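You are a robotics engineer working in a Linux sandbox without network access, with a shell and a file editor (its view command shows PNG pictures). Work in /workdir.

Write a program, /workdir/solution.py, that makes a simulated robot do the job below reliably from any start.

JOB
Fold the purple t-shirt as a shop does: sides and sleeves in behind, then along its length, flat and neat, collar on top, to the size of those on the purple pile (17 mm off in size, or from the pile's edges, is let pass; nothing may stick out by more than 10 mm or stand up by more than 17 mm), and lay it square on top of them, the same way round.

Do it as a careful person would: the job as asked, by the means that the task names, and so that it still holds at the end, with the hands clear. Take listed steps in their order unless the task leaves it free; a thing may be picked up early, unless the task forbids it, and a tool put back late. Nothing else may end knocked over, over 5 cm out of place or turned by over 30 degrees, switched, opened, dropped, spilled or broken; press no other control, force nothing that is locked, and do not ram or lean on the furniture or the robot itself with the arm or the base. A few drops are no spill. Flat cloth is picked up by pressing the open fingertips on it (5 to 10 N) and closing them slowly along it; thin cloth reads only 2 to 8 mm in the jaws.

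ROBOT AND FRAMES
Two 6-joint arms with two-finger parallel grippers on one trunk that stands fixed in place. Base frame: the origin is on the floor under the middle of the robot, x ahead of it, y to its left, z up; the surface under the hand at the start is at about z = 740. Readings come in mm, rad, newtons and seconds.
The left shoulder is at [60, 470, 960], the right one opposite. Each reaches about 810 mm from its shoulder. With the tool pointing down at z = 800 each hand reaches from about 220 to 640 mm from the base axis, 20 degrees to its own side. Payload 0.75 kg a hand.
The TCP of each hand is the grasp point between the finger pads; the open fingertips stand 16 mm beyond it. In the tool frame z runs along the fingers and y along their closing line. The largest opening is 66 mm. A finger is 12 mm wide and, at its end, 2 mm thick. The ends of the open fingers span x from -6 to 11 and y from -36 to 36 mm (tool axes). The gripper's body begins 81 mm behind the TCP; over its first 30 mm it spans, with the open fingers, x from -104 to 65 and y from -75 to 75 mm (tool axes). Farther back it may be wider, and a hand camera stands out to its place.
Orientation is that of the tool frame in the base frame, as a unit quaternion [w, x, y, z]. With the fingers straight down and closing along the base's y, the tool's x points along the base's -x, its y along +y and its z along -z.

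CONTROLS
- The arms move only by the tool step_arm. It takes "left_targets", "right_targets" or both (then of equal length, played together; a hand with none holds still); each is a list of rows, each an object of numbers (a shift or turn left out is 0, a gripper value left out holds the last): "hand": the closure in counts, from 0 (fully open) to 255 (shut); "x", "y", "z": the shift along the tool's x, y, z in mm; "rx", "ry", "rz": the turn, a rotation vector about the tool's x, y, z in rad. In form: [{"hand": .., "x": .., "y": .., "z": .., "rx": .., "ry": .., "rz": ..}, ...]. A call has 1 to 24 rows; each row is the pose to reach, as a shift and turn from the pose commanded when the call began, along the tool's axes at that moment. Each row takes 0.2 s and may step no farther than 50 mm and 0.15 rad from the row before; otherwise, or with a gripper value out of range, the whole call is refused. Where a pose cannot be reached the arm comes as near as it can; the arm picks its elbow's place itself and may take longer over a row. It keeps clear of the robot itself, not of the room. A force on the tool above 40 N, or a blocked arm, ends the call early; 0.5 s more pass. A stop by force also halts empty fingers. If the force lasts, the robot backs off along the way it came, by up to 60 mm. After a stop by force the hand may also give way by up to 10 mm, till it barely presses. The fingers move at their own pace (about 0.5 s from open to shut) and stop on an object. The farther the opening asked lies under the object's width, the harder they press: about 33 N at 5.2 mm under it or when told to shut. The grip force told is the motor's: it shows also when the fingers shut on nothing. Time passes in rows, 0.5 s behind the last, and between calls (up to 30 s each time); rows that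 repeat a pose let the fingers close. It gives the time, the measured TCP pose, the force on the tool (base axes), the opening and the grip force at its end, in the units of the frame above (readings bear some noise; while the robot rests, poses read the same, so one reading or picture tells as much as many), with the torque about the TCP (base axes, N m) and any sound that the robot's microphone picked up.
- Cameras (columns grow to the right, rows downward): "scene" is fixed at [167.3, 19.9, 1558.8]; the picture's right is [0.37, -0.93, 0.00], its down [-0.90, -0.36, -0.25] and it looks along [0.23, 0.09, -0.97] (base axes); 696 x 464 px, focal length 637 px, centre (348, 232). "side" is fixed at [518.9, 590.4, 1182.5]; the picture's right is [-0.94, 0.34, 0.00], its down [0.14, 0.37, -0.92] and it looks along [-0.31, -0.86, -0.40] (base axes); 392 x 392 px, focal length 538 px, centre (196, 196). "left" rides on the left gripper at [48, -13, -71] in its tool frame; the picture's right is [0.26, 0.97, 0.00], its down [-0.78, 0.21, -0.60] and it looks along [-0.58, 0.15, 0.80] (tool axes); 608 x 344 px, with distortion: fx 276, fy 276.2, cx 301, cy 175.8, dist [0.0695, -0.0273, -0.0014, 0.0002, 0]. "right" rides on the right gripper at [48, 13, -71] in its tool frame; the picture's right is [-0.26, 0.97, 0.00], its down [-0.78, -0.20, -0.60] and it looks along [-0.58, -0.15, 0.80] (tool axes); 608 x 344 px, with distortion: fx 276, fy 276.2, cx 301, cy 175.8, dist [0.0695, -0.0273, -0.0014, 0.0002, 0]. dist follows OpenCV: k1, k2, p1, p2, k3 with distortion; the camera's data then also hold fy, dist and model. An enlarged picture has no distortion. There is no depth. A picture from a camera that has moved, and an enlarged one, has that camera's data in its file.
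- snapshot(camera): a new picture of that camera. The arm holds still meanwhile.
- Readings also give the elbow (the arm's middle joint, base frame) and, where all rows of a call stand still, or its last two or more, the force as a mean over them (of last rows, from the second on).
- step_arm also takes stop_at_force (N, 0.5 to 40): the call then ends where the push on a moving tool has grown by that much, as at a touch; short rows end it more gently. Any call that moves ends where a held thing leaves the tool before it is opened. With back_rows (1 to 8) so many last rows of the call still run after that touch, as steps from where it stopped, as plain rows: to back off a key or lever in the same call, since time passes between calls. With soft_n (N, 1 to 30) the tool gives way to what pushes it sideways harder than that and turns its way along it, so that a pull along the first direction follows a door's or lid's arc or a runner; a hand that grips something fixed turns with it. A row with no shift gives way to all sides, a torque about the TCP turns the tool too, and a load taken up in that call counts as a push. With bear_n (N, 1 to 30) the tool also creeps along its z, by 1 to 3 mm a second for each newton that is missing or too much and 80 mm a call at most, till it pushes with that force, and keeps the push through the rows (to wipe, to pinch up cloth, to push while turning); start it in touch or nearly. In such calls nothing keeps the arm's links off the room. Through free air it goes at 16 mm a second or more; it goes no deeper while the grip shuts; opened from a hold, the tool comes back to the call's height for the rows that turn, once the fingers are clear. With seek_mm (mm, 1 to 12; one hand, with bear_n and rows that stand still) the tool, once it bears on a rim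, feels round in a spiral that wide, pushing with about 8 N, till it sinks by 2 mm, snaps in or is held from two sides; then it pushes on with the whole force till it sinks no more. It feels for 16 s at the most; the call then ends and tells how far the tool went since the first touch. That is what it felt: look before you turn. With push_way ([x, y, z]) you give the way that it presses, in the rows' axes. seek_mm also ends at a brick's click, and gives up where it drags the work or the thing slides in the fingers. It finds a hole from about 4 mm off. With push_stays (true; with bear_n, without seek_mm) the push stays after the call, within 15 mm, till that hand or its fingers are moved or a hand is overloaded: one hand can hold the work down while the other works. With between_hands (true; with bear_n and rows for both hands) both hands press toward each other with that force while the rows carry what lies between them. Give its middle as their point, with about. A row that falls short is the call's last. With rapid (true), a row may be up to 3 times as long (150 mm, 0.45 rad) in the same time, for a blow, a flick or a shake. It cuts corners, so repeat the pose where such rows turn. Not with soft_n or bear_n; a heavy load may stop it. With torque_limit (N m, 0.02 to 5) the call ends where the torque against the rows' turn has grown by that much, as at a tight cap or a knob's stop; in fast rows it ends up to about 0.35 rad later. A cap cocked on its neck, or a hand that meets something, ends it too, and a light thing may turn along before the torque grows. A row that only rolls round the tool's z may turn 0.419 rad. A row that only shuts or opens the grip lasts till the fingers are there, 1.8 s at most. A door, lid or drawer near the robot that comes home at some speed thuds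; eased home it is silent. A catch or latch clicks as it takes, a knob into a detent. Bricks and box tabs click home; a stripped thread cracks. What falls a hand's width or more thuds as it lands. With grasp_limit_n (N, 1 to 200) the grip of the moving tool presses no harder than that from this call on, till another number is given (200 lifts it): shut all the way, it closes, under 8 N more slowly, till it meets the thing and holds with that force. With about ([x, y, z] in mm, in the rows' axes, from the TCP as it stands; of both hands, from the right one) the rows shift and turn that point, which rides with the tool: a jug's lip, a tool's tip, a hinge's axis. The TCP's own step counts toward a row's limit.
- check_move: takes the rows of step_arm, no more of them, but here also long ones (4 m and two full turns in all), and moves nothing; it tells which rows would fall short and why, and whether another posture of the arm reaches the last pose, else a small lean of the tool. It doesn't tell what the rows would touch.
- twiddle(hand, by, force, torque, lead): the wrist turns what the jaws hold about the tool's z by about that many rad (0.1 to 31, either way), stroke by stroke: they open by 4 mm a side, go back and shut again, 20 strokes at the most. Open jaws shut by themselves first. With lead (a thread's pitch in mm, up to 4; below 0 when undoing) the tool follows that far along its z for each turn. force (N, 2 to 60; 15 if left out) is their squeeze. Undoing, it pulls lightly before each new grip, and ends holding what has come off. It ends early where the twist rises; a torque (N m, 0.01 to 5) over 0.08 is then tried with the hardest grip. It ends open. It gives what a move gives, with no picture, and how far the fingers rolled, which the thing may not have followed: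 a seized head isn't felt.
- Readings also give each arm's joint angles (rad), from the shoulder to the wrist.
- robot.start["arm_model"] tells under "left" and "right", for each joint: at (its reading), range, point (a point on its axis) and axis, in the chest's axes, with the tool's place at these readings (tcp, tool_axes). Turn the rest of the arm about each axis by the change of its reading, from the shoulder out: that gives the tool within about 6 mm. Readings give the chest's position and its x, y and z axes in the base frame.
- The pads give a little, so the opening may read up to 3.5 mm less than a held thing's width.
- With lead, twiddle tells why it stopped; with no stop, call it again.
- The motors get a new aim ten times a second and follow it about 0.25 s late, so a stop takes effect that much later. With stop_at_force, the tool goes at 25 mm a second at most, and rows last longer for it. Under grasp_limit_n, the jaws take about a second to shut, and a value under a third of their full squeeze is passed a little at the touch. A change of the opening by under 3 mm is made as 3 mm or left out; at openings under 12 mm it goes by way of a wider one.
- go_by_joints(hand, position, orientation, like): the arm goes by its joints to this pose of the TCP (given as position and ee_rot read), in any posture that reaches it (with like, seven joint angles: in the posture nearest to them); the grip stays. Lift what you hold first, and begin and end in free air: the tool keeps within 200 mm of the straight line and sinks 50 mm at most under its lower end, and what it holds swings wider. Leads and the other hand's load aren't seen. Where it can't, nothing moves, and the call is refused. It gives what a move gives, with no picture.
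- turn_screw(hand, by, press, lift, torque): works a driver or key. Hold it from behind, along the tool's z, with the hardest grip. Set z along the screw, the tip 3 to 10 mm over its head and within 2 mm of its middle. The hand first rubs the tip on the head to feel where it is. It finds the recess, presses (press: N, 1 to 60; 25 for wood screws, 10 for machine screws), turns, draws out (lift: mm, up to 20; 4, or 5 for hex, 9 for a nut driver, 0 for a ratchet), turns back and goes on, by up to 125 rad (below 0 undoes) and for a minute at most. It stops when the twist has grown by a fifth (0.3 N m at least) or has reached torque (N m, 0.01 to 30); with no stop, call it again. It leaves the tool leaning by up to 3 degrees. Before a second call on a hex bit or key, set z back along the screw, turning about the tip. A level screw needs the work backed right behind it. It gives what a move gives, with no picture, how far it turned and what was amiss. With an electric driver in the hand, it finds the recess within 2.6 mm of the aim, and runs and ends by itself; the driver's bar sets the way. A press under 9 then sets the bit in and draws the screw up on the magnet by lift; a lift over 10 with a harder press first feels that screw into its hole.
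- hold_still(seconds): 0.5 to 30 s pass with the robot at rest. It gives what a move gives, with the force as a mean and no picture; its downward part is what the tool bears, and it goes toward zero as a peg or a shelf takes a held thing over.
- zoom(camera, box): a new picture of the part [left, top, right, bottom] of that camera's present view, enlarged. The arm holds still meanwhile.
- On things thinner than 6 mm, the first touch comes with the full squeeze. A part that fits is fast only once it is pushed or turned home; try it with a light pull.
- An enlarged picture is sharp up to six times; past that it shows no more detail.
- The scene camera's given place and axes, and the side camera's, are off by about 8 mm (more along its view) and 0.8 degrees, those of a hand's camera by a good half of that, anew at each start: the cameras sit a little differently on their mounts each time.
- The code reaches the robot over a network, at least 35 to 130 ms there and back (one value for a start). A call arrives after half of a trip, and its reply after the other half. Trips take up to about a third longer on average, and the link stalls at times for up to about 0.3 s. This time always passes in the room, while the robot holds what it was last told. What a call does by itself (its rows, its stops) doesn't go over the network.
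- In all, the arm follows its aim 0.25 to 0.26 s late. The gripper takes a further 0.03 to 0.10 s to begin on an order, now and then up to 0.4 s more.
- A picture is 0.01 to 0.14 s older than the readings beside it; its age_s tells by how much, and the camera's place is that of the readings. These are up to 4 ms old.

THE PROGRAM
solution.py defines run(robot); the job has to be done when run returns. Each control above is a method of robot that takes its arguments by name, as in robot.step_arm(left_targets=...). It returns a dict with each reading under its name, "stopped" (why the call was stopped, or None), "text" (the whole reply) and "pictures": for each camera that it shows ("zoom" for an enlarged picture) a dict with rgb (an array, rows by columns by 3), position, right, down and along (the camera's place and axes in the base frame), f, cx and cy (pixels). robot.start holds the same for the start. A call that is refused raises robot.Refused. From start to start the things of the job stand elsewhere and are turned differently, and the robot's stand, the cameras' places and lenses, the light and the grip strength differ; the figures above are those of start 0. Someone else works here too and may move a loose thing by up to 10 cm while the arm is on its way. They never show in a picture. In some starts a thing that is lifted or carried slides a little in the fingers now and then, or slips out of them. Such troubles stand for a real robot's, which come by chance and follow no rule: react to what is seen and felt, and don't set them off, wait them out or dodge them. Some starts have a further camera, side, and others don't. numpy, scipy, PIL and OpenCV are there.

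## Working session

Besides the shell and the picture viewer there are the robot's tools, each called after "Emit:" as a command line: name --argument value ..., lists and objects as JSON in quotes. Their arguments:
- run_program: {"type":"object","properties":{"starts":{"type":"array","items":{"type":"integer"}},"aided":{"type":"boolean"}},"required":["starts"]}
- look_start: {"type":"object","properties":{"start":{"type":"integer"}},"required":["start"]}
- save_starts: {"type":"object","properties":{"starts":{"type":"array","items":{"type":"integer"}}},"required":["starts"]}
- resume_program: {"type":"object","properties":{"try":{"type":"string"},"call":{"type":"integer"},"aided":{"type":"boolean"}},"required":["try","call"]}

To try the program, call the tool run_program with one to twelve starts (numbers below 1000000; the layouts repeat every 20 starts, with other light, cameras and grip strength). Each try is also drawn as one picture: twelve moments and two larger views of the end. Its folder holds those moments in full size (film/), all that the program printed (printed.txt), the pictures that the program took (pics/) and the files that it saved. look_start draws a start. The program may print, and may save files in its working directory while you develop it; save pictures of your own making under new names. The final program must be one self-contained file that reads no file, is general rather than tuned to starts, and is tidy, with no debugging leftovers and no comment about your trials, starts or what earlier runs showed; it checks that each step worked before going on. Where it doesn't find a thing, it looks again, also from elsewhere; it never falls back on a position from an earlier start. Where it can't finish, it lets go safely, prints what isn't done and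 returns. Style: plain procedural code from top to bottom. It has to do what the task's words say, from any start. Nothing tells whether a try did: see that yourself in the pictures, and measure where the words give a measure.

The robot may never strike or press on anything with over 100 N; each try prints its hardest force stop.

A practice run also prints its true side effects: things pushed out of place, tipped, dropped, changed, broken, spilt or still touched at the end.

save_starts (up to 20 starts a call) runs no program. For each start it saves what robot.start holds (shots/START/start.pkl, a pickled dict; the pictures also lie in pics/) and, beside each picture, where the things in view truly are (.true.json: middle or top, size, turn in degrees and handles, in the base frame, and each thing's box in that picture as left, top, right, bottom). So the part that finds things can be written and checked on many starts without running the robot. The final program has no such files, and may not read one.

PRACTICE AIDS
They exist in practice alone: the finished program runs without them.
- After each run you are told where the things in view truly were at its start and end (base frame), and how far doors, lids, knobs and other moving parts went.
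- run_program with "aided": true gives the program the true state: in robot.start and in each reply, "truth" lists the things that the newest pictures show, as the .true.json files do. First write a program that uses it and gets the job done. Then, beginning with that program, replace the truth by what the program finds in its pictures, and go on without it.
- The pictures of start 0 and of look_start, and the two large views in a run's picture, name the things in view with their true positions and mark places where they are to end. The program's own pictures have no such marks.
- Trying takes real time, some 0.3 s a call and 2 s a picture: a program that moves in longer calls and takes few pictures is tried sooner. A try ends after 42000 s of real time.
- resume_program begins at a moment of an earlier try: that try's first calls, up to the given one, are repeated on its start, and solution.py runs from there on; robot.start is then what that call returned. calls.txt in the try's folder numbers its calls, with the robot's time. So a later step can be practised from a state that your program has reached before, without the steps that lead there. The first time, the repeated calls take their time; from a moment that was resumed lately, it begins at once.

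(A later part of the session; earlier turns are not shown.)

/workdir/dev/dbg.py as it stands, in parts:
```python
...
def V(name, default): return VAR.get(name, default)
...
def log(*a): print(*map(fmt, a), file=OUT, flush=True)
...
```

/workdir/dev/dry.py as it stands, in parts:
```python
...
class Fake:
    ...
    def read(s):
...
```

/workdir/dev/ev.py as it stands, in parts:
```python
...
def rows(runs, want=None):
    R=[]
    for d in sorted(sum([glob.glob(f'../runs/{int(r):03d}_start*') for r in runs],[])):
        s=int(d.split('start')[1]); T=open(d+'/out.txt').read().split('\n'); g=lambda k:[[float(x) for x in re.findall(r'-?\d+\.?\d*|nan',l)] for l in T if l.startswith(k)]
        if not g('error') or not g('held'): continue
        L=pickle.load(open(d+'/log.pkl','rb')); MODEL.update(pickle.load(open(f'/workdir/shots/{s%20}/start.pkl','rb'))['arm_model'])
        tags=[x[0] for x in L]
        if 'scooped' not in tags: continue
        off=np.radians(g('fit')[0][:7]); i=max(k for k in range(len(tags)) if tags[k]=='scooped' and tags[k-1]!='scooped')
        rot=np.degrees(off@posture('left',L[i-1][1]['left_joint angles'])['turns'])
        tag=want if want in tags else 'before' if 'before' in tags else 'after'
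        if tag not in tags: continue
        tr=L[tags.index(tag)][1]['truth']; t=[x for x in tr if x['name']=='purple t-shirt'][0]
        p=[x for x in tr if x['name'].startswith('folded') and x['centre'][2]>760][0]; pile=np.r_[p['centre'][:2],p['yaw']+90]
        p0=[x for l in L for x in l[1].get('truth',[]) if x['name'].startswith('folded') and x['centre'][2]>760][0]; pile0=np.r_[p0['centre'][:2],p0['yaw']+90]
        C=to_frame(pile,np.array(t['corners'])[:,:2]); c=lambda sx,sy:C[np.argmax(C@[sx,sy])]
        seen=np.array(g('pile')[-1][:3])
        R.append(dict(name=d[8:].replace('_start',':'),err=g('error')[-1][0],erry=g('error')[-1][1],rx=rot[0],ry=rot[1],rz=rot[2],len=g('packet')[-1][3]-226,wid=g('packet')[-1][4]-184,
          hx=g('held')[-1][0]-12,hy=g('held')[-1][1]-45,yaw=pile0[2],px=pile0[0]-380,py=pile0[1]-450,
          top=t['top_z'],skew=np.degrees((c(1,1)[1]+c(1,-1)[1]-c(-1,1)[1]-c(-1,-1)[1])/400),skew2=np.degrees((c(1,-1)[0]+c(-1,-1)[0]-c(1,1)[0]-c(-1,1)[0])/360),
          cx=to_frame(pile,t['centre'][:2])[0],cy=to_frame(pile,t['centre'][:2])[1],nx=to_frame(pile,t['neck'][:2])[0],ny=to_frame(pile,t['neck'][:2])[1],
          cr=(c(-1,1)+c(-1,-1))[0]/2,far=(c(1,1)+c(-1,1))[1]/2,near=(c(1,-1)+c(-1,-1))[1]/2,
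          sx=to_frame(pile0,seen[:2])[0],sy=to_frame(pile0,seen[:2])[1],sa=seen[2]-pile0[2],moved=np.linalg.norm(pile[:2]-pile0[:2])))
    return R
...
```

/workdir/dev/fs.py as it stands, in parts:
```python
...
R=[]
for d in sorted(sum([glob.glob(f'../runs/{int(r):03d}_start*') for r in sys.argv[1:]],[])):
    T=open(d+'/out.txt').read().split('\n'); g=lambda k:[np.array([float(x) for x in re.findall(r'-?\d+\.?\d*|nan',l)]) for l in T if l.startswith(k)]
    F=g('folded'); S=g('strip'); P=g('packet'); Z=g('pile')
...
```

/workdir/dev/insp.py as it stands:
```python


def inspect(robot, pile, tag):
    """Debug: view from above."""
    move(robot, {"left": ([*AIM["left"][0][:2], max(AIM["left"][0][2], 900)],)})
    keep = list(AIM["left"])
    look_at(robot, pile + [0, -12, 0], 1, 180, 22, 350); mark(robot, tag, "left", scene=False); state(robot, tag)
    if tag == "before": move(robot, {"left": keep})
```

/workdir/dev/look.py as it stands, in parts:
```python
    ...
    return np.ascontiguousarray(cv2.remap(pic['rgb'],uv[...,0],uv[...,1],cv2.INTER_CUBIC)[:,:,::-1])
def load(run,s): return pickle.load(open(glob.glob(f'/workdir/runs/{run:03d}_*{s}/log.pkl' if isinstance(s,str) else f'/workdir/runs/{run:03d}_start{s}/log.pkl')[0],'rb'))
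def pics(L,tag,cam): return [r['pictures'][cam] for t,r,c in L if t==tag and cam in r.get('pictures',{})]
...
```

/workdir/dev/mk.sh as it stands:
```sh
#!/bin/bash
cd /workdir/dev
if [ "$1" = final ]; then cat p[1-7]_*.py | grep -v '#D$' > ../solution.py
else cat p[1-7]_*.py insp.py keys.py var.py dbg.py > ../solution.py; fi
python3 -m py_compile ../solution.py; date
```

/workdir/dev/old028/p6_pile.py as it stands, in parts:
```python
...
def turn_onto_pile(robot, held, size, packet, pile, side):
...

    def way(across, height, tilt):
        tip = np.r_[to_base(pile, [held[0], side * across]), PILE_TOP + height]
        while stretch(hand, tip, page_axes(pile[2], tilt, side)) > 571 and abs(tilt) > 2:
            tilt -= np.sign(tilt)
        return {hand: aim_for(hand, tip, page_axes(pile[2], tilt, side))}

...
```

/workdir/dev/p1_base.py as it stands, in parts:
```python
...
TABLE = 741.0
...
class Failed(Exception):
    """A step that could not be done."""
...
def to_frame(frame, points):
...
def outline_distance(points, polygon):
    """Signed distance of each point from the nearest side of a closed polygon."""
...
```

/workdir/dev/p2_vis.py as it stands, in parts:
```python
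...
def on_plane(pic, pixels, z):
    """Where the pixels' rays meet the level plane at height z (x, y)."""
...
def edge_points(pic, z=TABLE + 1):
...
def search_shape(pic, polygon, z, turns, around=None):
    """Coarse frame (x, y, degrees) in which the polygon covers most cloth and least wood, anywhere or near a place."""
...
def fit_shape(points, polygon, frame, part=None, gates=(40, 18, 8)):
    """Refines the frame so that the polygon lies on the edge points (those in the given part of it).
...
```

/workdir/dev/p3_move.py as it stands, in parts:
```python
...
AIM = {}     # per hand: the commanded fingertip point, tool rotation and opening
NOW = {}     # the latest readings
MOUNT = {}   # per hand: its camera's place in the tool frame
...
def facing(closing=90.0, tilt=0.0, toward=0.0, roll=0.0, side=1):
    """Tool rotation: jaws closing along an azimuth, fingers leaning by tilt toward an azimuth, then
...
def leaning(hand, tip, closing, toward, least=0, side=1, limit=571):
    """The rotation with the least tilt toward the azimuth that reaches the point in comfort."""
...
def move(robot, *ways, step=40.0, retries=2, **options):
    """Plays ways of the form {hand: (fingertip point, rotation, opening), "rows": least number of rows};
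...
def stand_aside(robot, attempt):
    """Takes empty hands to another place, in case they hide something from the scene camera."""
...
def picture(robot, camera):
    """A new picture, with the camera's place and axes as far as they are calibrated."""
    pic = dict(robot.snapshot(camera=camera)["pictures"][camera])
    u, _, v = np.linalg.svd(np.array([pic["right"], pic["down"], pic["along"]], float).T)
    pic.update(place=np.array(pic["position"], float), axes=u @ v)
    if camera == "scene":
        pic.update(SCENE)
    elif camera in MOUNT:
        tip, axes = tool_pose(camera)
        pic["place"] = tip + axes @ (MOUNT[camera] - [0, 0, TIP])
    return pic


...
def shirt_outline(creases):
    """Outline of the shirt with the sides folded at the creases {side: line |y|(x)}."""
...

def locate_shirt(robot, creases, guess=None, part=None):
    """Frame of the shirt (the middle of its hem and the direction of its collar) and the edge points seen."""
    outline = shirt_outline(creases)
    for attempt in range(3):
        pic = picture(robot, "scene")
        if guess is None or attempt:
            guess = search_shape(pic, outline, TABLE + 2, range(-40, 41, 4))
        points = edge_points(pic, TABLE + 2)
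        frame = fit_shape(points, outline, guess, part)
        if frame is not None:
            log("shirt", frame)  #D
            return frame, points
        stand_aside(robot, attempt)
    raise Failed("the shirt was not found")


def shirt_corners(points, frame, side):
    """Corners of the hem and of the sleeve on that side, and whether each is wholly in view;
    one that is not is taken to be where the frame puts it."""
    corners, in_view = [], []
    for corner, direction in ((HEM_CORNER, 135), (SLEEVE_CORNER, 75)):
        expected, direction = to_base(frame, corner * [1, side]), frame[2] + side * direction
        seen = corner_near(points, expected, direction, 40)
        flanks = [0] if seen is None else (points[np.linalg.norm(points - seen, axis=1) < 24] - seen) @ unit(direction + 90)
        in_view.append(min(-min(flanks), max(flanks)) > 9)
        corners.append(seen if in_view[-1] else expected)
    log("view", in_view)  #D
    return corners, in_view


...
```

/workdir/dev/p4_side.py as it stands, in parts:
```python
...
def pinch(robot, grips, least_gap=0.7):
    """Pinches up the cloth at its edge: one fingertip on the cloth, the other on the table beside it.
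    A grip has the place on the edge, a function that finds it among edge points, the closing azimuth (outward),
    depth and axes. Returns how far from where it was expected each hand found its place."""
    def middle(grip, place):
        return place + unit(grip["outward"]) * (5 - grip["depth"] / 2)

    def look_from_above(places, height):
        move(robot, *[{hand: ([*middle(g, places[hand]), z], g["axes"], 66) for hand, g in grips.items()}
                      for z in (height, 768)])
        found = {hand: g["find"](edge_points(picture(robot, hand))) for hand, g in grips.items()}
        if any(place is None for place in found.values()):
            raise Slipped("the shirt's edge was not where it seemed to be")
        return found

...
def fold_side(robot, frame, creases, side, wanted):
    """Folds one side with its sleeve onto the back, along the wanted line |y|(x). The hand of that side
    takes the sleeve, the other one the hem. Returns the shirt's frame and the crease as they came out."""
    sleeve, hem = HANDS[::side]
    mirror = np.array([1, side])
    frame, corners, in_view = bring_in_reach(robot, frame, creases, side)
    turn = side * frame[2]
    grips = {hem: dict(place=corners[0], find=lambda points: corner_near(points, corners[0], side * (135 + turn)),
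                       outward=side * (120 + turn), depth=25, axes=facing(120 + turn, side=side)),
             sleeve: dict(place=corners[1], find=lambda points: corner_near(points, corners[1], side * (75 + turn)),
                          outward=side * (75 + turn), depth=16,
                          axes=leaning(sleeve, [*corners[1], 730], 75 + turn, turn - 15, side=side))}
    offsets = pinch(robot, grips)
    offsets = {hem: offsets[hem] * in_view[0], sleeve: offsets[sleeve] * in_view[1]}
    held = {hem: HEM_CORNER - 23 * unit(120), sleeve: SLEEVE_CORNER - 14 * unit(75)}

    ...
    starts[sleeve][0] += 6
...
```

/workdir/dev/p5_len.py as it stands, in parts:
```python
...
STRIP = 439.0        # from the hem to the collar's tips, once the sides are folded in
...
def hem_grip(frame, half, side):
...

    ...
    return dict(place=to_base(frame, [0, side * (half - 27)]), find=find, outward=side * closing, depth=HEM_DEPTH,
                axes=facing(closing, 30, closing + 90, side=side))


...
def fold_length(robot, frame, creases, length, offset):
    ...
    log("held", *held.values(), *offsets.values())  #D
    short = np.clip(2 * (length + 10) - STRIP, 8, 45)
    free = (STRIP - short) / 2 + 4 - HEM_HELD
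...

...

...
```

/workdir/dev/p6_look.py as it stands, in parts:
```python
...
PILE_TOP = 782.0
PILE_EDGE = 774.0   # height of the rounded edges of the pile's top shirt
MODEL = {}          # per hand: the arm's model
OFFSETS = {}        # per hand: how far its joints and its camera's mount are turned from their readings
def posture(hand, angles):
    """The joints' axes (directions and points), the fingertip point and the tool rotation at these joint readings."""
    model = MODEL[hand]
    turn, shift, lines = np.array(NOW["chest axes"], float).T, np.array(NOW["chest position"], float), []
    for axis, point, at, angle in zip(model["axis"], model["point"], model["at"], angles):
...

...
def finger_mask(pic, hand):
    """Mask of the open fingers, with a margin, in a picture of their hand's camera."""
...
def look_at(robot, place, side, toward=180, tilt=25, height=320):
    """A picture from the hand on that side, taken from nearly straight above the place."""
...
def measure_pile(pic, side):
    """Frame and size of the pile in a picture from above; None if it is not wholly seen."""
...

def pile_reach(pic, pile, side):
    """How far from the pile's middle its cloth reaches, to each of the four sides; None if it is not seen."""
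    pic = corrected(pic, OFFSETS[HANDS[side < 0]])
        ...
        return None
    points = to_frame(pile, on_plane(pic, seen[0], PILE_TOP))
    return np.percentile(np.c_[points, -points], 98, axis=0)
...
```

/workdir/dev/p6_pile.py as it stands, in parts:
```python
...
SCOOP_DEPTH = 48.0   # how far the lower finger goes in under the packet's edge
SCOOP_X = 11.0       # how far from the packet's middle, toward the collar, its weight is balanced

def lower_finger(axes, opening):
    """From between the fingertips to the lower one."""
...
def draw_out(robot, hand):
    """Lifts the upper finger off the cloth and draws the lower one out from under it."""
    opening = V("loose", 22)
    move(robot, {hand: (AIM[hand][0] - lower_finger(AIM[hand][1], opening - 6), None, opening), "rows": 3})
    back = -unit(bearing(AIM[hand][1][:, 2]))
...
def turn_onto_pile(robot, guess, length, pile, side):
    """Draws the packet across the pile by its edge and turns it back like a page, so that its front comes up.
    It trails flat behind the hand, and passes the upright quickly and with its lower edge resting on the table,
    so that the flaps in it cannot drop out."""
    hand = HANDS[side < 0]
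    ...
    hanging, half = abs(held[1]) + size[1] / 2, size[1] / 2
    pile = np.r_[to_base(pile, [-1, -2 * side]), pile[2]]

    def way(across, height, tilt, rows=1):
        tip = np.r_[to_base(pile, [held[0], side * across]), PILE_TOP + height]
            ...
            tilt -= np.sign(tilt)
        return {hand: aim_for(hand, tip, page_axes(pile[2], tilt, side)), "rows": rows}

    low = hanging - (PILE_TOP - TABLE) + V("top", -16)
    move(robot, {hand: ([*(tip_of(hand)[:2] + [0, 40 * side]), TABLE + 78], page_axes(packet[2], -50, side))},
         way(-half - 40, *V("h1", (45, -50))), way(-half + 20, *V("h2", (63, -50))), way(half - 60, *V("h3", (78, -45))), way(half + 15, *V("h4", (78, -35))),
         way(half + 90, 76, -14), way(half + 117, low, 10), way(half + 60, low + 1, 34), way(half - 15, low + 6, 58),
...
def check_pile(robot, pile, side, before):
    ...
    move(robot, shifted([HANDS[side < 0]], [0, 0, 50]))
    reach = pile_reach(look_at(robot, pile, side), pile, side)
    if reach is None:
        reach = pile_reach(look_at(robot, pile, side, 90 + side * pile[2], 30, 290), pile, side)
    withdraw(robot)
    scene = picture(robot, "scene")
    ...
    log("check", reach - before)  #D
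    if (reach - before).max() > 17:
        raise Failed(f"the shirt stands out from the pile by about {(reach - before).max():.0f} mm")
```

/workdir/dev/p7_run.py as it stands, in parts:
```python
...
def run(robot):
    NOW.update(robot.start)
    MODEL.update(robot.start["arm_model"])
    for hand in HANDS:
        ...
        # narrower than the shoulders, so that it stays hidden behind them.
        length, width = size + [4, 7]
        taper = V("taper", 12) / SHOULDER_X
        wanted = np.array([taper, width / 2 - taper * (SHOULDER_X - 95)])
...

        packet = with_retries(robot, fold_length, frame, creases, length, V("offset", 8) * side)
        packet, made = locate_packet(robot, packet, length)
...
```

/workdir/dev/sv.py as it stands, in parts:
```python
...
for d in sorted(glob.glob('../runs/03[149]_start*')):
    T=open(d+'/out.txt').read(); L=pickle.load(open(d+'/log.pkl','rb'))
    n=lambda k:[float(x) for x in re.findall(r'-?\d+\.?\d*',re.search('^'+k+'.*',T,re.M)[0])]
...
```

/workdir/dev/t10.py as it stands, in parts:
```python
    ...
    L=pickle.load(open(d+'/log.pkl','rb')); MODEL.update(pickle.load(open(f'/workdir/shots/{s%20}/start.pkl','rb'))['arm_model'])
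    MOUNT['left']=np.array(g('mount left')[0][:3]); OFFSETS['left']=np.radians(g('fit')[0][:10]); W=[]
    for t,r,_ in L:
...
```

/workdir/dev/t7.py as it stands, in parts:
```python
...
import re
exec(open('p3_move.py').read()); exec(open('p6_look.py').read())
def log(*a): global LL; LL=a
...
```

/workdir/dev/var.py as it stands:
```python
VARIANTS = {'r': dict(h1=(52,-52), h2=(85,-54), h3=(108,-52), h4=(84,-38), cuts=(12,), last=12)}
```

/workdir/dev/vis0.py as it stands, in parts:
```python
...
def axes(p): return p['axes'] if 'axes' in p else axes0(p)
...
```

View /workdir/pics/m.png

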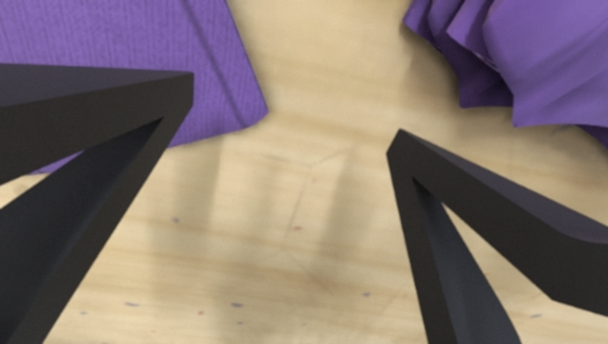

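```bash
cd /workdir/dev; python3 - <<'E'
def sub(f,*pairs):
    s=open(f).read()
    for a,b in pairs:
        assert s.count(a)==1,(f,a,s.count(a))
        s=s.replace(a,b)
    open(f,'w').write(s)
s=open('p3_move.py').read()
old=s[s.index('def locate_shirt('):s.index('def shirt_corners')]
sub('p3_move.py',(old,'''def locate_shirt(robot, creases, guess=None, part=None):
    """Frame of the shirt (the middle of its hem and the direction of its collar) and the edge points seen.
    The guess gives way where the outline fits clearly better elsewhere."""
    outline = shirt_outline(creases)
    for attempt in range(3):
        pic = picture(robot, "scene")
        points = edge_points(pic, TABLE + 2)
        frame, most = None, 0
        for start in (guess, search_shape(pic, outline, TABLE + 2, range(-40, 41, 4))):
            fit = None if start is None else fit_shape(points, outline, start, part)
            count = 0 if fit is None else np.sum(np.abs(outline_distance(to_frame(fit, points), outline)) < 10)
            if count > 1.3 * most:
                log("better", start, fit, count, most) if most else 0  #D
                frame, most = fit, count
        if frame is not None:
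            log("shirt", frame)  #D
            return frame, points
        stand_aside(robot, attempt)
    raise Failed("the shirt was not found")


'''))
sub('p4_side.py',
('''    A grip has the place on the edge, a function that finds it among edge points, the closing azimuth (outward),
    depth and axes. Returns how far from where it was expected each hand found its place."""''',
'''    A grip has the place on the edge, the closing azimuth (outward), a depth, and functions that find the place
    among edge points and give the hand's rotation there. Returns how far from where it was expected each was found."""'''),
('z], g["axes"], 66)','z], g["axes"](places[hand]), 66)'),
('depth=25, axes=facing(120 + turn, side=side))','depth=25, axes=lambda _: facing(120 + turn, side=side))'),
('axes=leaning(sleeve, [*corners[1], 730], 75 + turn','axes=lambda place: leaning(sleeve, [*place, 730], 75 + turn'))
sub('p5_len.py',('axes=facing(closing, 30','axes=lambda _: facing(closing, 30'),
('short = np.clip(2 * (length + 10) - STRIP, 8, 45)','short = np.clip(2 * (length + 12) - STRIP, 20, 55)'))
sub('p7_run.py',('size + [4, 7]','size + [9, 7]'),('V("taper", 12)','12'),('V("offset", 8) * side','4 * side'))
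sub('p6_pile.py',('SCOOP_X = 11.0 ','SCOOP_X = 10.0 '),('[-1, -2 * side]','[-3, -2 * side]'),
('''    opening = V("loose", 22)
    move(robot, {hand: (AIM[hand][0] - lower_finger(AIM[hand][1], opening - 6), None, opening), "rows": 3})''',
'''    move(robot, {hand: (AIM[hand][0] - lower_finger(AIM[hand][1], 16), None, 22), "rows": 3})'''),
('''    def way(across, height, tilt, rows=1):''','''    def way(across, height, tilt):'''),
(''', tilt, side)), "rows": rows}''',''', tilt, side))}'''),
(''' + V("top", -16)''',''' - 16'''),
('''         way(-half - 40, *V("h1", (45, -50))), way(-half + 20, *V("h2", (63, -50))), way(half - 60, *V("h3", (78, -45))), way(half + 15, *V("h4", (78, -35))),''',
'''         way(-half - 40, 52, -52), way(-half + 20, 85, -54), way(half - 60, hanging - 29, -52), way(half + 15, 84, -38),'''),
('''    It trails flat behind the hand, and passes the upright quickly and with its lower edge resting on the table,
    so that the flaps in it cannot drop out."""''','''    It is lifted just enough not to push the pile's near edge, and passes the upright quickly and with its lower edge
    resting on the table, so that the flaps in it cannot drop out."""'''),
('''    reach = pile_reach(look_at(robot, pile, side), pile, side)
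    if reach is None:
        reach = pile_reach(look_at(robot, pile, side, 90 + side * pile[2], 30, 290), pile, side)
''','''    reach = pile_reach(look_at(robot, pile, side), pile, side, PILE_TOP + 20)
    if reach is None:
        reach = pile_reach(look_at(robot, pile, side, 90 + side * pile[2], 30, 290), pile, side, PILE_TOP + 20)
'''))
sub('p6_look.py',('def pile_reach(pic, pile, side):','def pile_reach(pic, pile, side, z):'),
('''    """How far from the pile's middle its cloth reaches, to each of the four sides; None if it is not seen."""''',
'''    """How far from the pile's middle its cloth reaches at that height, to each of the four sides; None if unseen."""'''),
('on_plane(pic, seen[0], PILE_TOP))','on_plane(pic, seen[0], z))'),
('pile_reach(pic, pile, side)\n        pile','pile_reach(pic, pile, side, PILE_EDGE)\n        pile'))
E
cat > ck2.py <<'E'
from look import *
import re
for f in ('p1_base','p2_vis','p3_move','p6_look'): exec(open(f+'.py').read())
np.set_printoptions(suppress=True,linewidth=200,precision=0)
NOW.update({'chest position':[0,0,960],'chest axes':np.eye(3)})
for d in sorted(sum([glob.glob(f'../runs/{int(r):03d}_start*') for r in sys.argv[1:]],[])):
    s=int(d.split('start')[1]); T=open(d+'/out.txt').read().split('\n'); g=lambda k:[[float(x) for x in re.findall(r'-?\d+\.?\d*|nan',l)] for l in T if l.startswith(k)]
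    if not g('check'): continue
    L=pickle.load(open(d+'/log.pkl','rb')); MODEL.update(pickle.load(open(f'/workdir/shots/{s%20}/start.pkl','rb'))['arm_model'])
    OFFSETS['left']=np.radians(g('fit')[-1][:10]); MOUNT['left']=np.array(g('mount left')[-1][:3]); pile=np.array(g('pile')[-1][:3])
    idx=[i for i,x in enumerate(L) if x[0]=='look_at' and 'left' in x[1].get('pictures',{})]
    def P(i):
        p={**L[i][1]['pictures']['left'],**posture('left',L[i-1][1]['left_joint angles'])}; return {**p,'fingers':finger_mask(p,'left')}
    b=[i for i in idx if i<[x[0] for x in L].index('scooped')][-1]
    before=pile_reach(P(b),pile,1,PILE_EDGE); after=pile_reach(P(idx[-1]),pile,1,PILE_TOP+20)
    print(s,before,after,after-before, measure_pile(P(idx[-1]),1))
E
python3 ck2.py 39
```

```text
200 [103.  90. 113.  91.] [100. 104. 109. 103.] [-3. 14. -4. 12.] (array([377., 494.,  30.]), array([230., 220.]))
202 [110.  93. 114.  93.] [110. 107. 121. 101.] [ 0. 14.  7.  8.] (array([468., 499.,  17.]), array([244., 213.]))
203 [105.  90. 110.  86.] [ 94. 165. 118.  85.] [-11.  75.   8.  -2.] (array([371., 469., -30.]), array([246., 169.]))
204 [103.  90. 112.  90.] [ 97.  92. 104. 103.] [-5.  3. -7. 13.] (array([323., 365.,  22.]), array([224., 205.]))
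206 [103.  89. 110.  89.] [108. 115. 128.  98.] [ 5. 26. 18.  8.] (array([304., 393.,  -6.]), array([247., 187.]))
207 [105.  89. 108.  88.] [111.  88. 101.  98.] [ 7. -1. -8. 10.] (array([394., 485.,  22.]), array([232., 196.]))
209 [108.  90. 113.  93.] [111.  97. 107. 107.] [ 4.  7. -6. 14.] (array([368., 524.,  14.]), array([235., 216.]))
211 [107.  92. 111.  88.] [105. 106. 110.  98.] [-3. 14. -2.  9.] (array([329., 426.,  31.]), array([231., 216.]))
213 [106.  90. 111.  91.] [105.  90. 104. 105.] [-0.  0. -7. 14.] (array([395., 443., -11.]), array([228., 212.]))
215 [107.  90. 113.  92.] [108.  96. 115. 106.] [ 1.  6.  2. 14.] (array([389., 488.,   9.]), array([237., 213.]))
217 [104.  87. 110.  90.] [101. 148. 121.  97.] [-3. 61. 11.  7.] (array([289., 566.,  17.]), array([244., 178.]))
```

```bash
cd /workdir/dev; sed -i 's/size + \[9, 7\]/size + [9, 4]/' p7_run.py; sed -i 's/(reach - before).max() > 17/(reach - before).max() > 20/' p6_pile.py; echo "VARIANTS = {}" > var.py; ./mk.sh; grep -n "V(" p[1-7]*.py; CL=3 python3 dry2.py 0 6 17 18 2>&1 | tail -30
```

```text
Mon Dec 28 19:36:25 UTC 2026
start 0
Not done: folding the sides in, folding the shirt along its length, laying it square on the pile (the hands did not find the sleeves).
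 time 19 calls 12
start 6
Not done: folding the sides in, folding the shirt along its length, laying it square on the pile (the hands did not find the sleeves).
 time 18 calls 12
start 17
Not done: folding the sides in, folding the shirt along its length, laying it square on the pile (the hands did not find the sleeves).
 time 18 calls 12
start 18
Not done: folding the sides in, folding the shirt along its length, laying it square on the pile (the hands did not find the sleeves).
 time 18 calls 12
```

```bash
cd /workdir/dev; cat dry2.py; cat dry.py | head -90
```

```text
import sys,os,numpy as np
from dry import Fake
os.makedirs('/tmp/dry',exist_ok=True); os.chdir('/tmp/dry')
for n in map(int,sys.argv[1:]):
    g={}; exec(compile(open('/workdir/solution.py').read(),'sol','exec'),g); g['DRY']=True
    f=Fake(n%20); pile=np.array(g['PILES'][n%20],float) if 'PILES' in g else np.array([380,480,10.])
    def loc(robot,creases,guess=None,part=None): return (np.array([200,19.7,0.]) if guess is None else np.array(guess,float)),np.mgrid[0:700:5,-400:400:5].reshape(2,-1).T*1.
    g['locate_shirt']=loc; g['corner_near']=lambda pic,e,*a,**k:e; g['fit_shape']=lambda p,poly,fr,*a,**k:np.array(fr,float)
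    g['side_line']=lambda *a,**k:np.array([12/431,82.5]); g['fingertip_in']=lambda p,e,*a:e[:2]
    g['calibrate_mount']=lambda h,p:g['MOUNT'].update({h:np.array([48,-13*g['SIGN'][h],-71.])})
    g['calibrate_scene']=lambda p,f:(g['SCENE'].update(place=p['place'],axes=p['axes']),f)[1]
    g['edge_points']=lambda *a:np.c_[np.full(60,236+218.),np.linspace(-20,90,60)]
    g['end_of']=lambda p,f,span,*a:-4; g['collar_of']=lambda p,f,e,*a:e
    g['pile_in']=lambda p,s:(np.zeros((29,2)),pile); g['fit_offsets']=lambda *a:np.radians([0,0,0,0,float(os.environ.get('ROLL',0)),0,0,0,0,0])
    g['measure_pile']=lambda *a:(pile,np.array([219,176.])); g['measure_packet']=lambda p,fr,*a:(np.array(fr),np.array([223,183.]))
    print('start',n); g['run'](f); print(' time',round(f.t),'calls',f.calls)
import sys,pickle,numpy as np,os,copy
from scipy.spatial.transform import Rotation as Rot
from scipy.optimize import least_squares
class Fake:
    class Refused(Exception): pass
    def __init__(s,n):
        s.start=pickle.load(open(f'/workdir/shots/{n}/start.pkl','rb')); s.t=0; s.calls=0
        import json,glob
        s.start['truth']=json.load(open(glob.glob(f'/workdir/shots/{n}/pics/*scene*.true.json')[0]))['things']
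        s.q={h:np.array(s.start[h+'_joint angles']) for h in ('left','right')}
        s.P={h:(np.array(s.start[h+'_position']),Rot.from_quat(np.roll(s.start[h+'_ee_rot'],-1)).as_matrix()) for h in s.q}
        s.g={h:0 for h in s.q}; s.dry=True
    def fk(s,h,q):
        m=s.start['arm_model'][h]; p=np.array(m['tcp'],float); R=np.array(m['tool_axes']).T
        for j in range(6,-1,-1):
            if j==2: continue
            a=np.array(m['axis'][j]); Q=Rot.from_rotvec(a/np.linalg.norm(a)*(q[j]-m['at'][j])).as_matrix(); c=np.array(m['point'][j])
            p=c+Q@(p-c); R=Q@R
        return p+[0,0,960],R
    def ik(s,h,p,R):
        lim=np.array(s.start['arm_model'][h]['range']); lim[2]=[-1e-3,1e-3]
        def f(q):
            a,B=s.fk(h,q); return np.r_[a-p,200*Rot.from_matrix(B@R.T).as_rotvec(),0.3*(q-s.q[h])]
        r=least_squares(f,np.clip(s.q[h],lim[:,0]+1e-6,lim[:,1]-1e-6),bounds=lim.T,xtol=1e-5,ftol=1e-5)
        s.q[h]=r.x; return np.linalg.norm(r.fun[:6]),np.delete(np.minimum(r.x-lim[:,0],lim[:,1]-r.x),2).min()
    def read(s):
        r={'time':s.t,'stopped':None,'text':'','truth':s.start['truth']}
        for h,(p,R) in s.P.items():
            p=p.copy(); p[2]=max(p[2],741-16*R[2,2])
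            r.update({h+'_position':list(p),h+'_ee_rot':list(np.roll(Rot.from_matrix(R).as_quat(),1)),h+'_ft_force':[0,0,10 if p[2]<760 else 0],h+'_finger_gap':max(3.5,66*(1-s.g[h]/255)),h+'_gripper_force':20,h+'_joint angles':list(s.q[h])})
        return r
    def step_arm(s,left_targets=None,right_targets=None,**k):
        if k.get('stop_at_force')==8:
            h='left' if left_targets else 'right'; s.P[h]=(s.P[h][0]-[0,0,17],s.P[h][1]); return {**s.read(),'stopped':'as was asked',h+'_finger_gap':54}
        s.calls+=1; import traceback; who='>'.join(f.name for f in traceback.extract_stack()[2:-3])
        for h,rows in (('left',left_targets),('right',right_targets)):
            if not rows: continue
            p0,R0=s.P[h]; worst=[0,9,0,9,999]; pp,Rp=p0,R0
            for w in rows:
                p=p0+R0@[w['x'],w['y'],w['z']]; R=R0@Rot.from_rotvec([w['rx'],w['ry'],w['rz']]).as_matrix(); s.g[h]=w['hand']
                if np.linalg.norm(p-pp)>(150 if k.get("rapid") else 50) or Rot.from_matrix(Rp.T@R).magnitude()>(0.45 if k.get("rapid") else 0.15): print('  ROW TOO LONG',who,h)
                pp,Rp=p,R
                e,m=s.ik(h,p,R); d=np.linalg.norm(p-200*R[:,2]-[60,470 if h=='left' else -470,960])
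                pz=p.copy(); pz[2]=max(p[2],741-16*R[2,2])
                B=pz+np.array([[60,(-3 if h=="left" else 3),-65],[60,(-23 if h=="left" else 23),-65],[22,75,-81],[22,-75,-81],[-22,75,-81],[-22,-75,-81],[-104,22,-95],[-104,-22,-95]])@R.T
                slab=np.maximum(B[:,0]-180,B[:,2]-833).min()
                worst=[max(worst[0],e),min(worst[1],m),max(worst[2],d),min(worst[3],abs(s.q[h][5])),min(worst[4],slab,B[:,2].min()-742)]
            s.P[h]=(p,R)
            if worst[0]>3 or worst[1]<0.04 or worst[2]>582 or worst[3]<0.25 or worst[4]<float(os.environ.get('CL',-3)): print(f'  call {s.calls} {who} {h} to {np.round(p+16*R[:,2])} err {worst[0]:.0f} jmargin {worst[1]:.2f} wrist {worst[2]:.0f} q6 {worst[3]:.2f} clear {worst[4]:.0f}')
        s.t+=0.5+0.2*len(left_targets or right_targets); return s.read()
    def snapshot(s,camera): return {'pictures':{camera:s.start['pictures'].get(camera,s.start['pictures']['scene'])},'truth':s.start['truth']}
    def zoom(s,**k): return {'pictures':{'zoom':{}}}
    def hold_still(s,**k): return s.read()
    def check_move(s,**k): return {'text':'dry'}
if __name__=='__main__':
    os.makedirs('/tmp/dry',exist_ok=True); os.chdir('/tmp/dry')
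    for n in sys.argv[1:]:
        g={}; exec(compile(open('/workdir/solution.py').read(),'sol','exec'),g); g['DRY']=int(os.environ.get('DRY',1))
        f=Fake(int(n)); print('start',n); g['run'](f); print(' time',round(f.t),'calls',f.calls)
```

```bash
cd /workdir/dev; sed -i "s/^    g\['locate_shirt'\]=loc;/    g['sleeve_corner_in']=lambda p,f,s:g['to_base'](f,g['SLEEVE_CORNER']*[1,s]); g['locate_shirt']=loc;/" dry2.py; CL=3 python3 dry2.py 0 6 17 18 3 14 2>&1 | cut -c1-200 | tail -30
cat > ls2.py <<'E'
from look import *
import re
for f in ('p1_base','p2_vis','p3_move'): exec(open(f+'.py').read())
def log(*a):
    if a[0]=='better': print('  BETTER',*a[1:])
n=0
for d in sorted(glob.glob('../runs/03[49]_start*')):
    T=open(d+'/out.txt').read().split('\n'); L=pickle.load(open(d+'/log.pkl','rb'))
    P=[r['pictures']['scene'] for t,r,c in L if t=='locate_shirt']
    num=lambda l:np.array([float(x) for x in re.findall(r'-?\d+\.?\d*',l)])
    creases={}; side=-1; k=0; prev=''; worst=0; flap=False
    for i,l in enumerate(T):
        if l.startswith('starts'): flap=True
        if l.startswith('folded'): v=num(l); creases[side]=np.array([(v[2]-v[0])/430,v[0]]); side=1; flap=False
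        if l.startswith('shirt') and k<len(P):
            picture=lambda *a:P[k]
            f,_=locate_shirt(None,creases,num(l)+[5,-5,1],(lambda p:side*p[:,1]<55) if flap else None)
            worst=max(worst,np.abs(f-num(l)).max()); k+=1
    print(d[8:],k,round(worst,1),end='; ')
E
time python3 ls2.py
```

```text
sol:909: RuntimeWarning: invalid value encountered in cast
sol:909: RuntimeWarning: invalid value encountered in cast
sol:909: RuntimeWarning: invalid value encountered in cast
sol:909: RuntimeWarning: invalid value encountered in cast
start 0
  call 37 run>with_retries>fold_side>withdraw left to [280. 310. 950.] err 0 jmargin 0.35 wrist 543 q6 0.23 clear 116
Not done: laying it square on the pile (the shirt does not lie neatly on the pile).
 time 187 calls 100
start 6
  call 37 run>with_retries>fold_side>withdraw left to [280. 310. 950.] err 0 jmargin 0.35 wrist 543 q6 0.23 clear 116
Not done: laying it square on the pile (the shirt does not lie neatly on the pile).
 time 186 calls 100
start 17
  call 37 run>with_retries>fold_side>withdraw left to [280. 310. 950.] err 0 jmargin 0.35 wrist 543 q6 0.23 clear 116
Not done: laying it square on the pile (the shirt does not lie neatly on the pile).
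 time 187 calls 100
start 18
  call 37 run>with_retries>fold_side>withdraw left to [280. 310. 950.] err 0 jmargin 0.35 wrist 543 q6 0.23 clear 116
Not done: laying it square on the pile (the shirt does not lie neatly on the pile).
 time 188 calls 100
start 3
  call 37 run>with_retries>fold_side>withdraw left to [280. 310. 950.] err 0 jmargin 0.35 wrist 543 q6 0.23 clear 116
Not done: laying it square on the pile (the shirt does not lie neatly on the pile).
 time 187 calls 100
start 14
  call 37 run>with_retries>fold_side>withdraw left to [280. 310. 950.] err 0 jmargin 0.35 wrist 543 q6 0.23 clear 116
Not done: laying it square on the pile (the shirt does not lie neatly on the pile).
 time 188 calls 100
034_start10 10 0.1; 034_start11 10 0.1; 034_start16 10 0.1; 034_start17 10 0.1; 034_start19 10 0.1; 034_start2 10 0.2; 034_start4 10 0.1; 034_start6 10 0.0; 034_start903 10 0.1; 034_start905 10 0.0; 034_start921 10 0.0; 034_start928 10 0.1; 039_start200 10 0.1; 039_start202 10 0.1; 039_start203 10 0.1; 039_start204 10 0.1; 039_start206 10 0.4; 039_start207 10 0.1; 039_start208 7 0.0; 039_start209 10 0.1; 039_start211 10 0.1; 039_start213 10 0.1; 039_start215 11 0.1; 039_start217 10 0.1; 
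real	0m42.442s
user	1m2.768s
sys	0m1.359s
```

```bash
cd /workdir/dev; ./mk.sh
```

```text
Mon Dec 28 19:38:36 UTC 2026
```

Emit:
run_program --starts '[202,203,206,208,217,221,225,230,232,234,236,238]' --aided true

```text
start 202: the program ran to its end; ended at 199 s after 159 calls; force stops 0; side effects: none; picture: runs/048_start202/film.png
truly, at the start (base frame, mm): purple t-shirt middle [431.0, 20.0, 742.0], its own corners (two of the hem, then the upper outer ends) [[200.0, -147.0, 742.0], [200.0, 186.0, 742.0], [546.0, 272.0, 743.0], [546.0, -232.0, 743.0]], the middle of its top edge [634.0, 20.0, 742.0], 100% lying open; folded purple t-shirt middle [455.0, 488.0, 771.0], turned -69.0 degrees; folded purple t-shirt middle [468.0, 486.0, 750.0], turned -71.0 degrees
truly, at the end (base frame, mm): purple t-shirt middle [442.0, 487.0, 792.0], its own corners (two of the hem, then the upper outer ends) [[514.0, 561.0, 787.0], [503.0, 474.0, 792.0], [471.0, 551.0, 791.0], [498.0, 455.0, 802.0]], the middle of its top edge [529.0, 522.0, 783.0], 29% lying open; folded purple t-shirt middle [455.0, 489.0, 771.0], turned -70.0 degrees; folded purple t-shirt middle [468.0, 486.0, 750.0], turned -71.0 degrees; confetti tube middle [570.0, -474.0, 845.0], turned -95.0 degrees; bubble tub middle [568.0, -467.0, 1172.0], turned -89.0 degrees; confetti tube middle [575.0, -557.0, 845.0], turned -88.0 degrees
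The shirt lies folded on the pile.

start 203: the program ran to its end; ended at 205 s after 165 calls; force stops 2, the hardest at 41 N; side effects: none; picture: runs/048_start203/film.png
truly, at the start (base frame, mm): purple t-shirt middle [431.0, 20.0, 742.0], its own corners (two of the hem, then the upper outer ends) [[200.0, -147.0, 742.0], [200.0, 186.0, 742.0], [546.0, 272.0, 743.0], [546.0, -232.0, 743.0]], the middle of its top edge [634.0, 20.0, 742.0], 100% lying open; folded purple t-shirt middle [357.0, 418.0, 771.0], turned -108.0 degrees; folded purple t-shirt middle [363.0, 409.0, 750.0], turned -111.0 degrees; confetti tube middle [570.0, -474.0, 845.0], turned -95.0 degrees
truly, at the end (base frame, mm): purple t-shirt middle [336.0, 422.0, 792.0], its own corners (two of the hem, then the upper outer ends) [[442.0, 436.0, 789.0], [390.0, 387.0, 790.0], [403.0, 460.0, 793.0], [349.0, 359.0, 800.0]], the middle of its top edge [449.0, 386.0, 783.0], 29% lying open; folded purple t-shirt middle [357.0, 418.0, 771.0], turned -109.0 degrees; folded purple t-shirt middle [363.0, 409.0, 750.0], turned -111.0 degrees; confetti tube middle [570.0, -474.0, 845.0], turned -95.0 degrees; confetti tube middle [575.0, -557.0, 845.0], turned -88.0 degrees
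STOP 88.5 ['fold_length', 'pinch'] stopped in row 3 (left hand): the force on the tool passed its limit a
STOP 89.9 ['fold_length', 'pinch'] stopped in row 2 (left hand): the force on the tool passed its limit a
The shirt lies folded on the pile.

start 206: the program ran to its end; ended at 208 s after 156 calls; force stops 0; side effects: none; picture: runs/048_start206/film.png
truly, at the start (base frame, mm): purple t-shirt middle [431.0, 20.0, 742.0], its own corners (two of the hem, then the upper outer ends) [[200.0, -147.0, 742.0], [200.0, 186.0, 742.0], [546.0, 272.0, 743.0], [546.0, -232.0, 743.0]], the middle of its top edge [634.0, 20.0, 742.0], 100% lying open; folded purple t-shirt middle [321.0, 401.0, 771.0], turned -94.0 degrees; folded purple t-shirt middle [331.0, 388.0, 750.0], turned -97.0 degrees
truly, at the end (base frame, mm): purple t-shirt middle [309.0, 391.0, 793.0], its own corners (two of the hem, then the upper outer ends) [[421.0, 467.0, 789.0], [392.0, 368.0, 791.0], [355.0, 440.0, 790.0], [341.0, 344.0, 796.0]], the middle of its top edge [417.0, 391.0, 783.0], 28% lying open; folded purple t-shirt middle [321.0, 401.0, 771.0], turned -94.0 degrees; folded purple t-shirt middle [331.0, 388.0, 750.0], turned -97.0 degrees; confetti tube middle [570.0, -474.0, 845.0], turned -95.0 degrees; bubble tub middle [568.0, -467.0, 1172.0], turned -89.0 degrees; confetti tube middle [575.0, -557.0, 845.0], turned -88.0 degrees
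The shirt lies folded on the pile.

start 208: the program ran to its end; ended at 205 s after 160 calls; force stops 0; side effects: none; picture: runs/048_start208/film.png
truly, at the start (base frame, mm): purple t-shirt middle [431.0, 20.0, 742.0], its own corners (two of the hem, then the upper outer ends) [[200.0, -147.0, 742.0], [200.0, 186.0, 742.0], [546.0, 272.0, 743.0], [546.0, -232.0, 743.0]], the middle of its top edge [634.0, 20.0, 742.0], 100% lying open; folded purple t-shirt middle [398.0, 431.0, 771.0], turned -93.0 degrees; folded purple t-shirt middle [408.0, 419.0, 750.0], turned -96.0 degrees
truly, at the end (base frame, mm): purple t-shirt middle [389.0, 426.0, 794.0], its own corners (two of the hem, then the upper outer ends) [[484.0, 467.0, 787.0], [469.0, 396.0, 786.0], [427.0, 467.0, 792.0], [430.0, 379.0, 805.0]], the middle of its top edge [491.0, 433.0, 783.0], 29% lying open; folded purple t-shirt middle [399.0, 430.0, 771.0], turned -93.0 degrees; folded purple t-shirt middle [408.0, 419.0, 750.0], turned -96.0 degrees; confetti tube middle [570.0, -474.0, 845.0], turned -95.0 degrees; confetti tube middle [575.0, -557.0, 845.0], turned -88.0 degrees
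The shirt lies folded on the pile.

start 217: the program ran to its end; ended at 204 s after 158 calls; force stops 0; side effects: none; picture: runs/048_start217/film.png
truly, at the start (base frame, mm): purple t-shirt middle [431.0, 20.0, 742.0], its own corners (two of the hem, then the upper outer ends) [[200.0, -147.0, 742.0], [200.0, 186.0, 742.0], [546.0, 272.0, 743.0], [546.0, -232.0, 743.0]], the middle of its top edge [634.0, 20.0, 742.0], 100% lying open; folded purple t-shirt middle [306.0, 505.0, 771.0], turned -95.0 degrees
truly, at the end (base frame, mm): purple t-shirt middle [292.0, 505.0, 793.0], its own corners (two of the hem, then the upper outer ends) [[401.0, 542.0, 787.0], [374.0, 471.0, 788.0], [347.0, 553.0, 792.0], [310.0, 466.0, 794.0]], the middle of its top edge [405.0, 508.0, 783.0], 28% lying open; folded purple t-shirt middle [306.0, 505.0, 771.0], turned -94.0 degrees; folded purple t-shirt middle [316.0, 492.0, 750.0], turned -97.0 degrees; confetti tube middle [570.0, -474.0, 845.0], turned -95.0 degrees; bubble tub middle [568.0, -467.0, 1172.0], turned -89.0 degrees; confetti tube middle [575.0, -557.0, 845.0], turned -88.0 degrees
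The shirt lies folded on the pile.

start 221: the program ran to its end; ended at 213 s after 154 calls; force stops 0; side effects: none; picture: runs/048_start221/film.png
truly, at the start (base frame, mm): purple t-shirt middle [431.0, 20.0, 742.0], its own corners (two of the hem, then the upper outer ends) [[200.0, -147.0, 742.0], [200.0, 186.0, 742.0], [546.0, 272.0, 743.0], [546.0, -232.0, 743.0]], the middle of its top edge [634.0, 20.0, 742.0], 100% lying open; confetti tube middle [570.0, -474.0, 845.0], turned -95.0 degrees; folded purple t-shirt middle [449.0, 488.0, 771.0], turned -88.0 degrees
truly, at the end (base frame, mm): purple t-shirt middle [440.0, 483.0, 793.0], its own corners (two of the hem, then the upper outer ends) [[531.0, 537.0, 789.0], [510.0, 462.0, 783.0], [487.0, 525.0, 789.0], [482.0, 433.0, 805.0]], the middle of its top edge [532.0, 496.0, 783.0], 28% lying open; folded purple t-shirt middle [449.0, 487.0, 771.0], turned -87.0 degrees; folded purple t-shirt middle [460.0, 482.0, 750.0], turned -90.0 degrees; confetti tube middle [570.0, -474.0, 845.0], turned -95.0 degrees; confetti tube middle [575.0, -557.0, 845.0], turned -88.0 degrees
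The shirt lies folded on the pile.

start 225: the program ran to its end; ended at 212 s after 157 calls; force stops 0; side effects: none; picture: runs/048_start225/film.png
truly, at the start (base frame, mm): purple t-shirt middle [431.0, 20.0, 742.0], its own corners (two of the hem, then the upper outer ends) [[200.0, -147.0, 742.0], [200.0, 186.0, 742.0], [546.0, 272.0, 743.0], [546.0, -232.0, 743.0]], the middle of its top edge [634.0, 20.0, 742.0], 100% lying open; confetti tube middle [570.0, -474.0, 845.0], turned -95.0 degrees
truly, at the end (base frame, mm): purple t-shirt middle [406.0, 478.0, 792.0], its own corners (two of the hem, then the upper outer ends) [[512.0, 476.0, 790.0], [456.0, 412.0, 790.0], [472.0, 488.0, 789.0], [417.0, 417.0, 797.0]], the middle of its top edge [504.0, 425.0, 787.0], 30% lying open; folded purple t-shirt middle [416.0, 475.0, 771.0], turned -118.0 degrees; folded purple t-shirt middle [420.0, 468.0, 750.0], turned -121.0 degrees; confetti tube middle [570.0, -474.0, 845.0], turned -95.0 degrees; confetti tube middle [575.0, -557.0, 845.0], turned -88.0 degrees
The shirt lies folded on the pile.

start 230: the program ran to its end; ended at 214 s after 156 calls; force stops 0; side effects: none; picture: runs/048_start230/film.png
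truly, at the start (base frame, mm): purple t-shirt middle [431.0, 20.0, 742.0], its own corners (two of the hem, then the upper outer ends) [[200.0, -147.0, 742.0], [200.0, 186.0, 742.0], [546.0, 272.0, 743.0], [546.0, -232.0, 743.0]], the middle of its top edge [634.0, 20.0, 742.0], 100% lying open; confetti tube middle [570.0, -474.0, 845.0], turned -95.0 degrees; bubble tub middle [568.0, -467.0, 1172.0], turned -89.0 degrees
truly, at the end (base frame, mm): purple t-shirt middle [375.0, 512.0, 793.0], its own corners (two of the hem, then the upper outer ends) [[455.0, 554.0, 789.0], [439.0, 490.0, 791.0], [420.0, 558.0, 791.0], [414.0, 471.0, 802.0]], the middle of its top edge [491.0, 525.0, 783.0], 30% lying open; confetti tube middle [570.0, -474.0, 845.0], turned -95.0 degrees; bubble tub middle [568.0, -467.0, 1172.0], turned -89.0 degrees; confetti tube middle [575.0, -557.0, 845.0], turned -88.0 degrees
The shirt lies folded on the pile.

start 232: the program ran to its end; ended at 213 s after 156 calls; force stops 0; side effects: none; picture: runs/048_start232/film.png
truly, at the start (base frame, mm): purple t-shirt middle [431.0, 20.0, 742.0], its own corners (two of the hem, then the upper outer ends) [[200.0, -147.0, 742.0], [200.0, 186.0, 742.0], [546.0, 272.0, 743.0], [546.0, -232.0, 743.0]], the middle of its top edge [634.0, 20.0, 742.0], 100% lying open; folded purple t-shirt middle [360.0, 439.0, 771.0], turned -107.0 degrees; folded purple t-shirt middle [367.0, 430.0, 750.0], turned -110.0 degrees
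truly, at the end (base frame, mm): purple t-shirt middle [348.0, 436.0, 792.0], its own corners (two of the hem, then the upper outer ends) [[469.0, 465.0, 787.0], [427.0, 379.0, 789.0], [404.0, 478.0, 791.0], [367.0, 379.0, 797.0]], the middle of its top edge [454.0, 416.0, 783.0], 28% lying open; folded purple t-shirt middle [360.0, 447.0, 771.0], turned -105.0 degrees; folded purple t-shirt middle [367.0, 430.0, 750.0], turned -110.0 degrees; confetti tube middle [570.0, -474.0, 845.0], turned -95.0 degrees; confetti tube middle [575.0, -557.0, 845.0], turned -88.0 degrees
The shirt lies folded on the pile.

start 234: the program ran to its end; ended at 214 s after 159 calls; force stops 0; side effects: none; picture: runs/048_start234/film.png
truly, at the start (base frame, mm): purple t-shirt middle [431.0, 20.0, 742.0], its own corners (two of the hem, then the upper outer ends) [[200.0, -147.0, 742.0], [200.0, 186.0, 742.0], [546.0, 272.0, 743.0], [546.0, -232.0, 743.0]], the middle of its top edge [634.0, 20.0, 742.0], 100% lying open; folded purple t-shirt middle [461.0, 506.0, 771.0], turned -72.0 degrees; folded purple t-shirt middle [474.0, 506.0, 750.0], turned -75.0 degrees
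truly, at the end (base frame, mm): purple t-shirt middle [460.0, 507.0, 794.0], its own corners (two of the hem, then the upper outer ends) [[534.0, 569.0, 789.0], [517.0, 496.0, 783.0], [495.0, 572.0, 795.0], [512.0, 491.0, 802.0]], the middle of its top edge [535.0, 549.0, 783.0], 27% lying open; folded purple t-shirt middle [461.0, 506.0, 771.0], turned -72.0 degrees; folded purple t-shirt middle [474.0, 506.0, 750.0], turned -75.0 degrees; confetti tube middle [570.0, -474.0, 845.0], turned -95.0 degrees; confetti tube middle [575.0, -557.0, 845.0], turned -88.0 degrees
Not done: laying it square on the pile (the shirt does not lie neatly on the pile).

start 236: the program ran to its end; ended at 209 s after 159 calls; force stops 0; side effects: none; picture: runs/048_start236/film.png
truly, at the start (base frame, mm): purple t-shirt middle [431.0, 20.0, 742.0], its own corners (two of the hem, then the upper outer ends) [[200.0, -147.0, 742.0], [200.0, 186.0, 742.0], [546.0, 272.0, 743.0], [546.0, -232.0, 743.0]], the middle of its top edge [634.0, 20.0, 742.0], 100% lying open; folded purple t-shirt middle [376.0, 406.0, 771.0], turned -72.0 degrees; folded purple t-shirt middle [389.0, 406.0, 750.0], turned -75.0 degrees
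truly, at the end (base frame, mm): purple t-shirt middle [369.0, 397.0, 793.0], its own corners (two of the hem, then the upper outer ends) [[449.0, 466.0, 787.0], [463.0, 401.0, 791.0], [393.0, 464.0, 794.0], [422.0, 355.0, 798.0]], the middle of its top edge [464.0, 440.0, 784.0], 27% lying open; folded purple t-shirt middle [376.0, 406.0, 771.0], turned -72.0 degrees; folded purple t-shirt middle [389.0, 406.0, 750.0], turned -75.0 degrees; confetti tube middle [570.0, -474.0, 845.0], turned -95.0 degrees; confetti tube middle [575.0, -557.0, 845.0], turned -88.0 degrees
Not done: laying it square on the pile (the shirt does not lie neatly on the pile).

start 238: the program ran to its end; ended at 207 s after 157 calls; force stops 0; side effects: none; picture: runs/048_start238/film.png
truly, at the start (base frame, mm): purple t-shirt middle [431.0, 20.0, 742.0], its own corners (two of the hem, then the upper outer ends) [[200.0, -147.0, 742.0], [200.0, 186.0, 742.0], [546.0, 272.0, 743.0], [546.0, -232.0, 743.0]], the middle of its top edge [634.0, 20.0, 742.0], 100% lying open; folded purple t-shirt middle [463.0, 511.0, 771.0], turned -79.0 degrees; folded purple t-shirt middle [476.0, 512.0, 750.0], turned -81.0 degrees
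truly, at the end (base frame, mm): purple t-shirt middle [455.0, 507.0, 793.0], its own corners (two of the hem, then the upper outer ends) [[537.0, 560.0, 789.0], [537.0, 487.0, 783.0], [490.0, 556.0, 791.0], [505.0, 472.0, 808.0]], the middle of its top edge [561.0, 545.0, 783.0], 29% lying open; folded purple t-shirt middle [463.0, 510.0, 771.0], turned -79.0 degrees; folded purple t-shirt middle [476.0, 512.0, 750.0], turned -81.0 degrees; confetti tube middle [570.0, -474.0, 845.0], turned -95.0 degrees; confetti tube middle [575.0, -557.0, 845.0], turned -88.0 degrees
The shirt lies folded on the pile.
```

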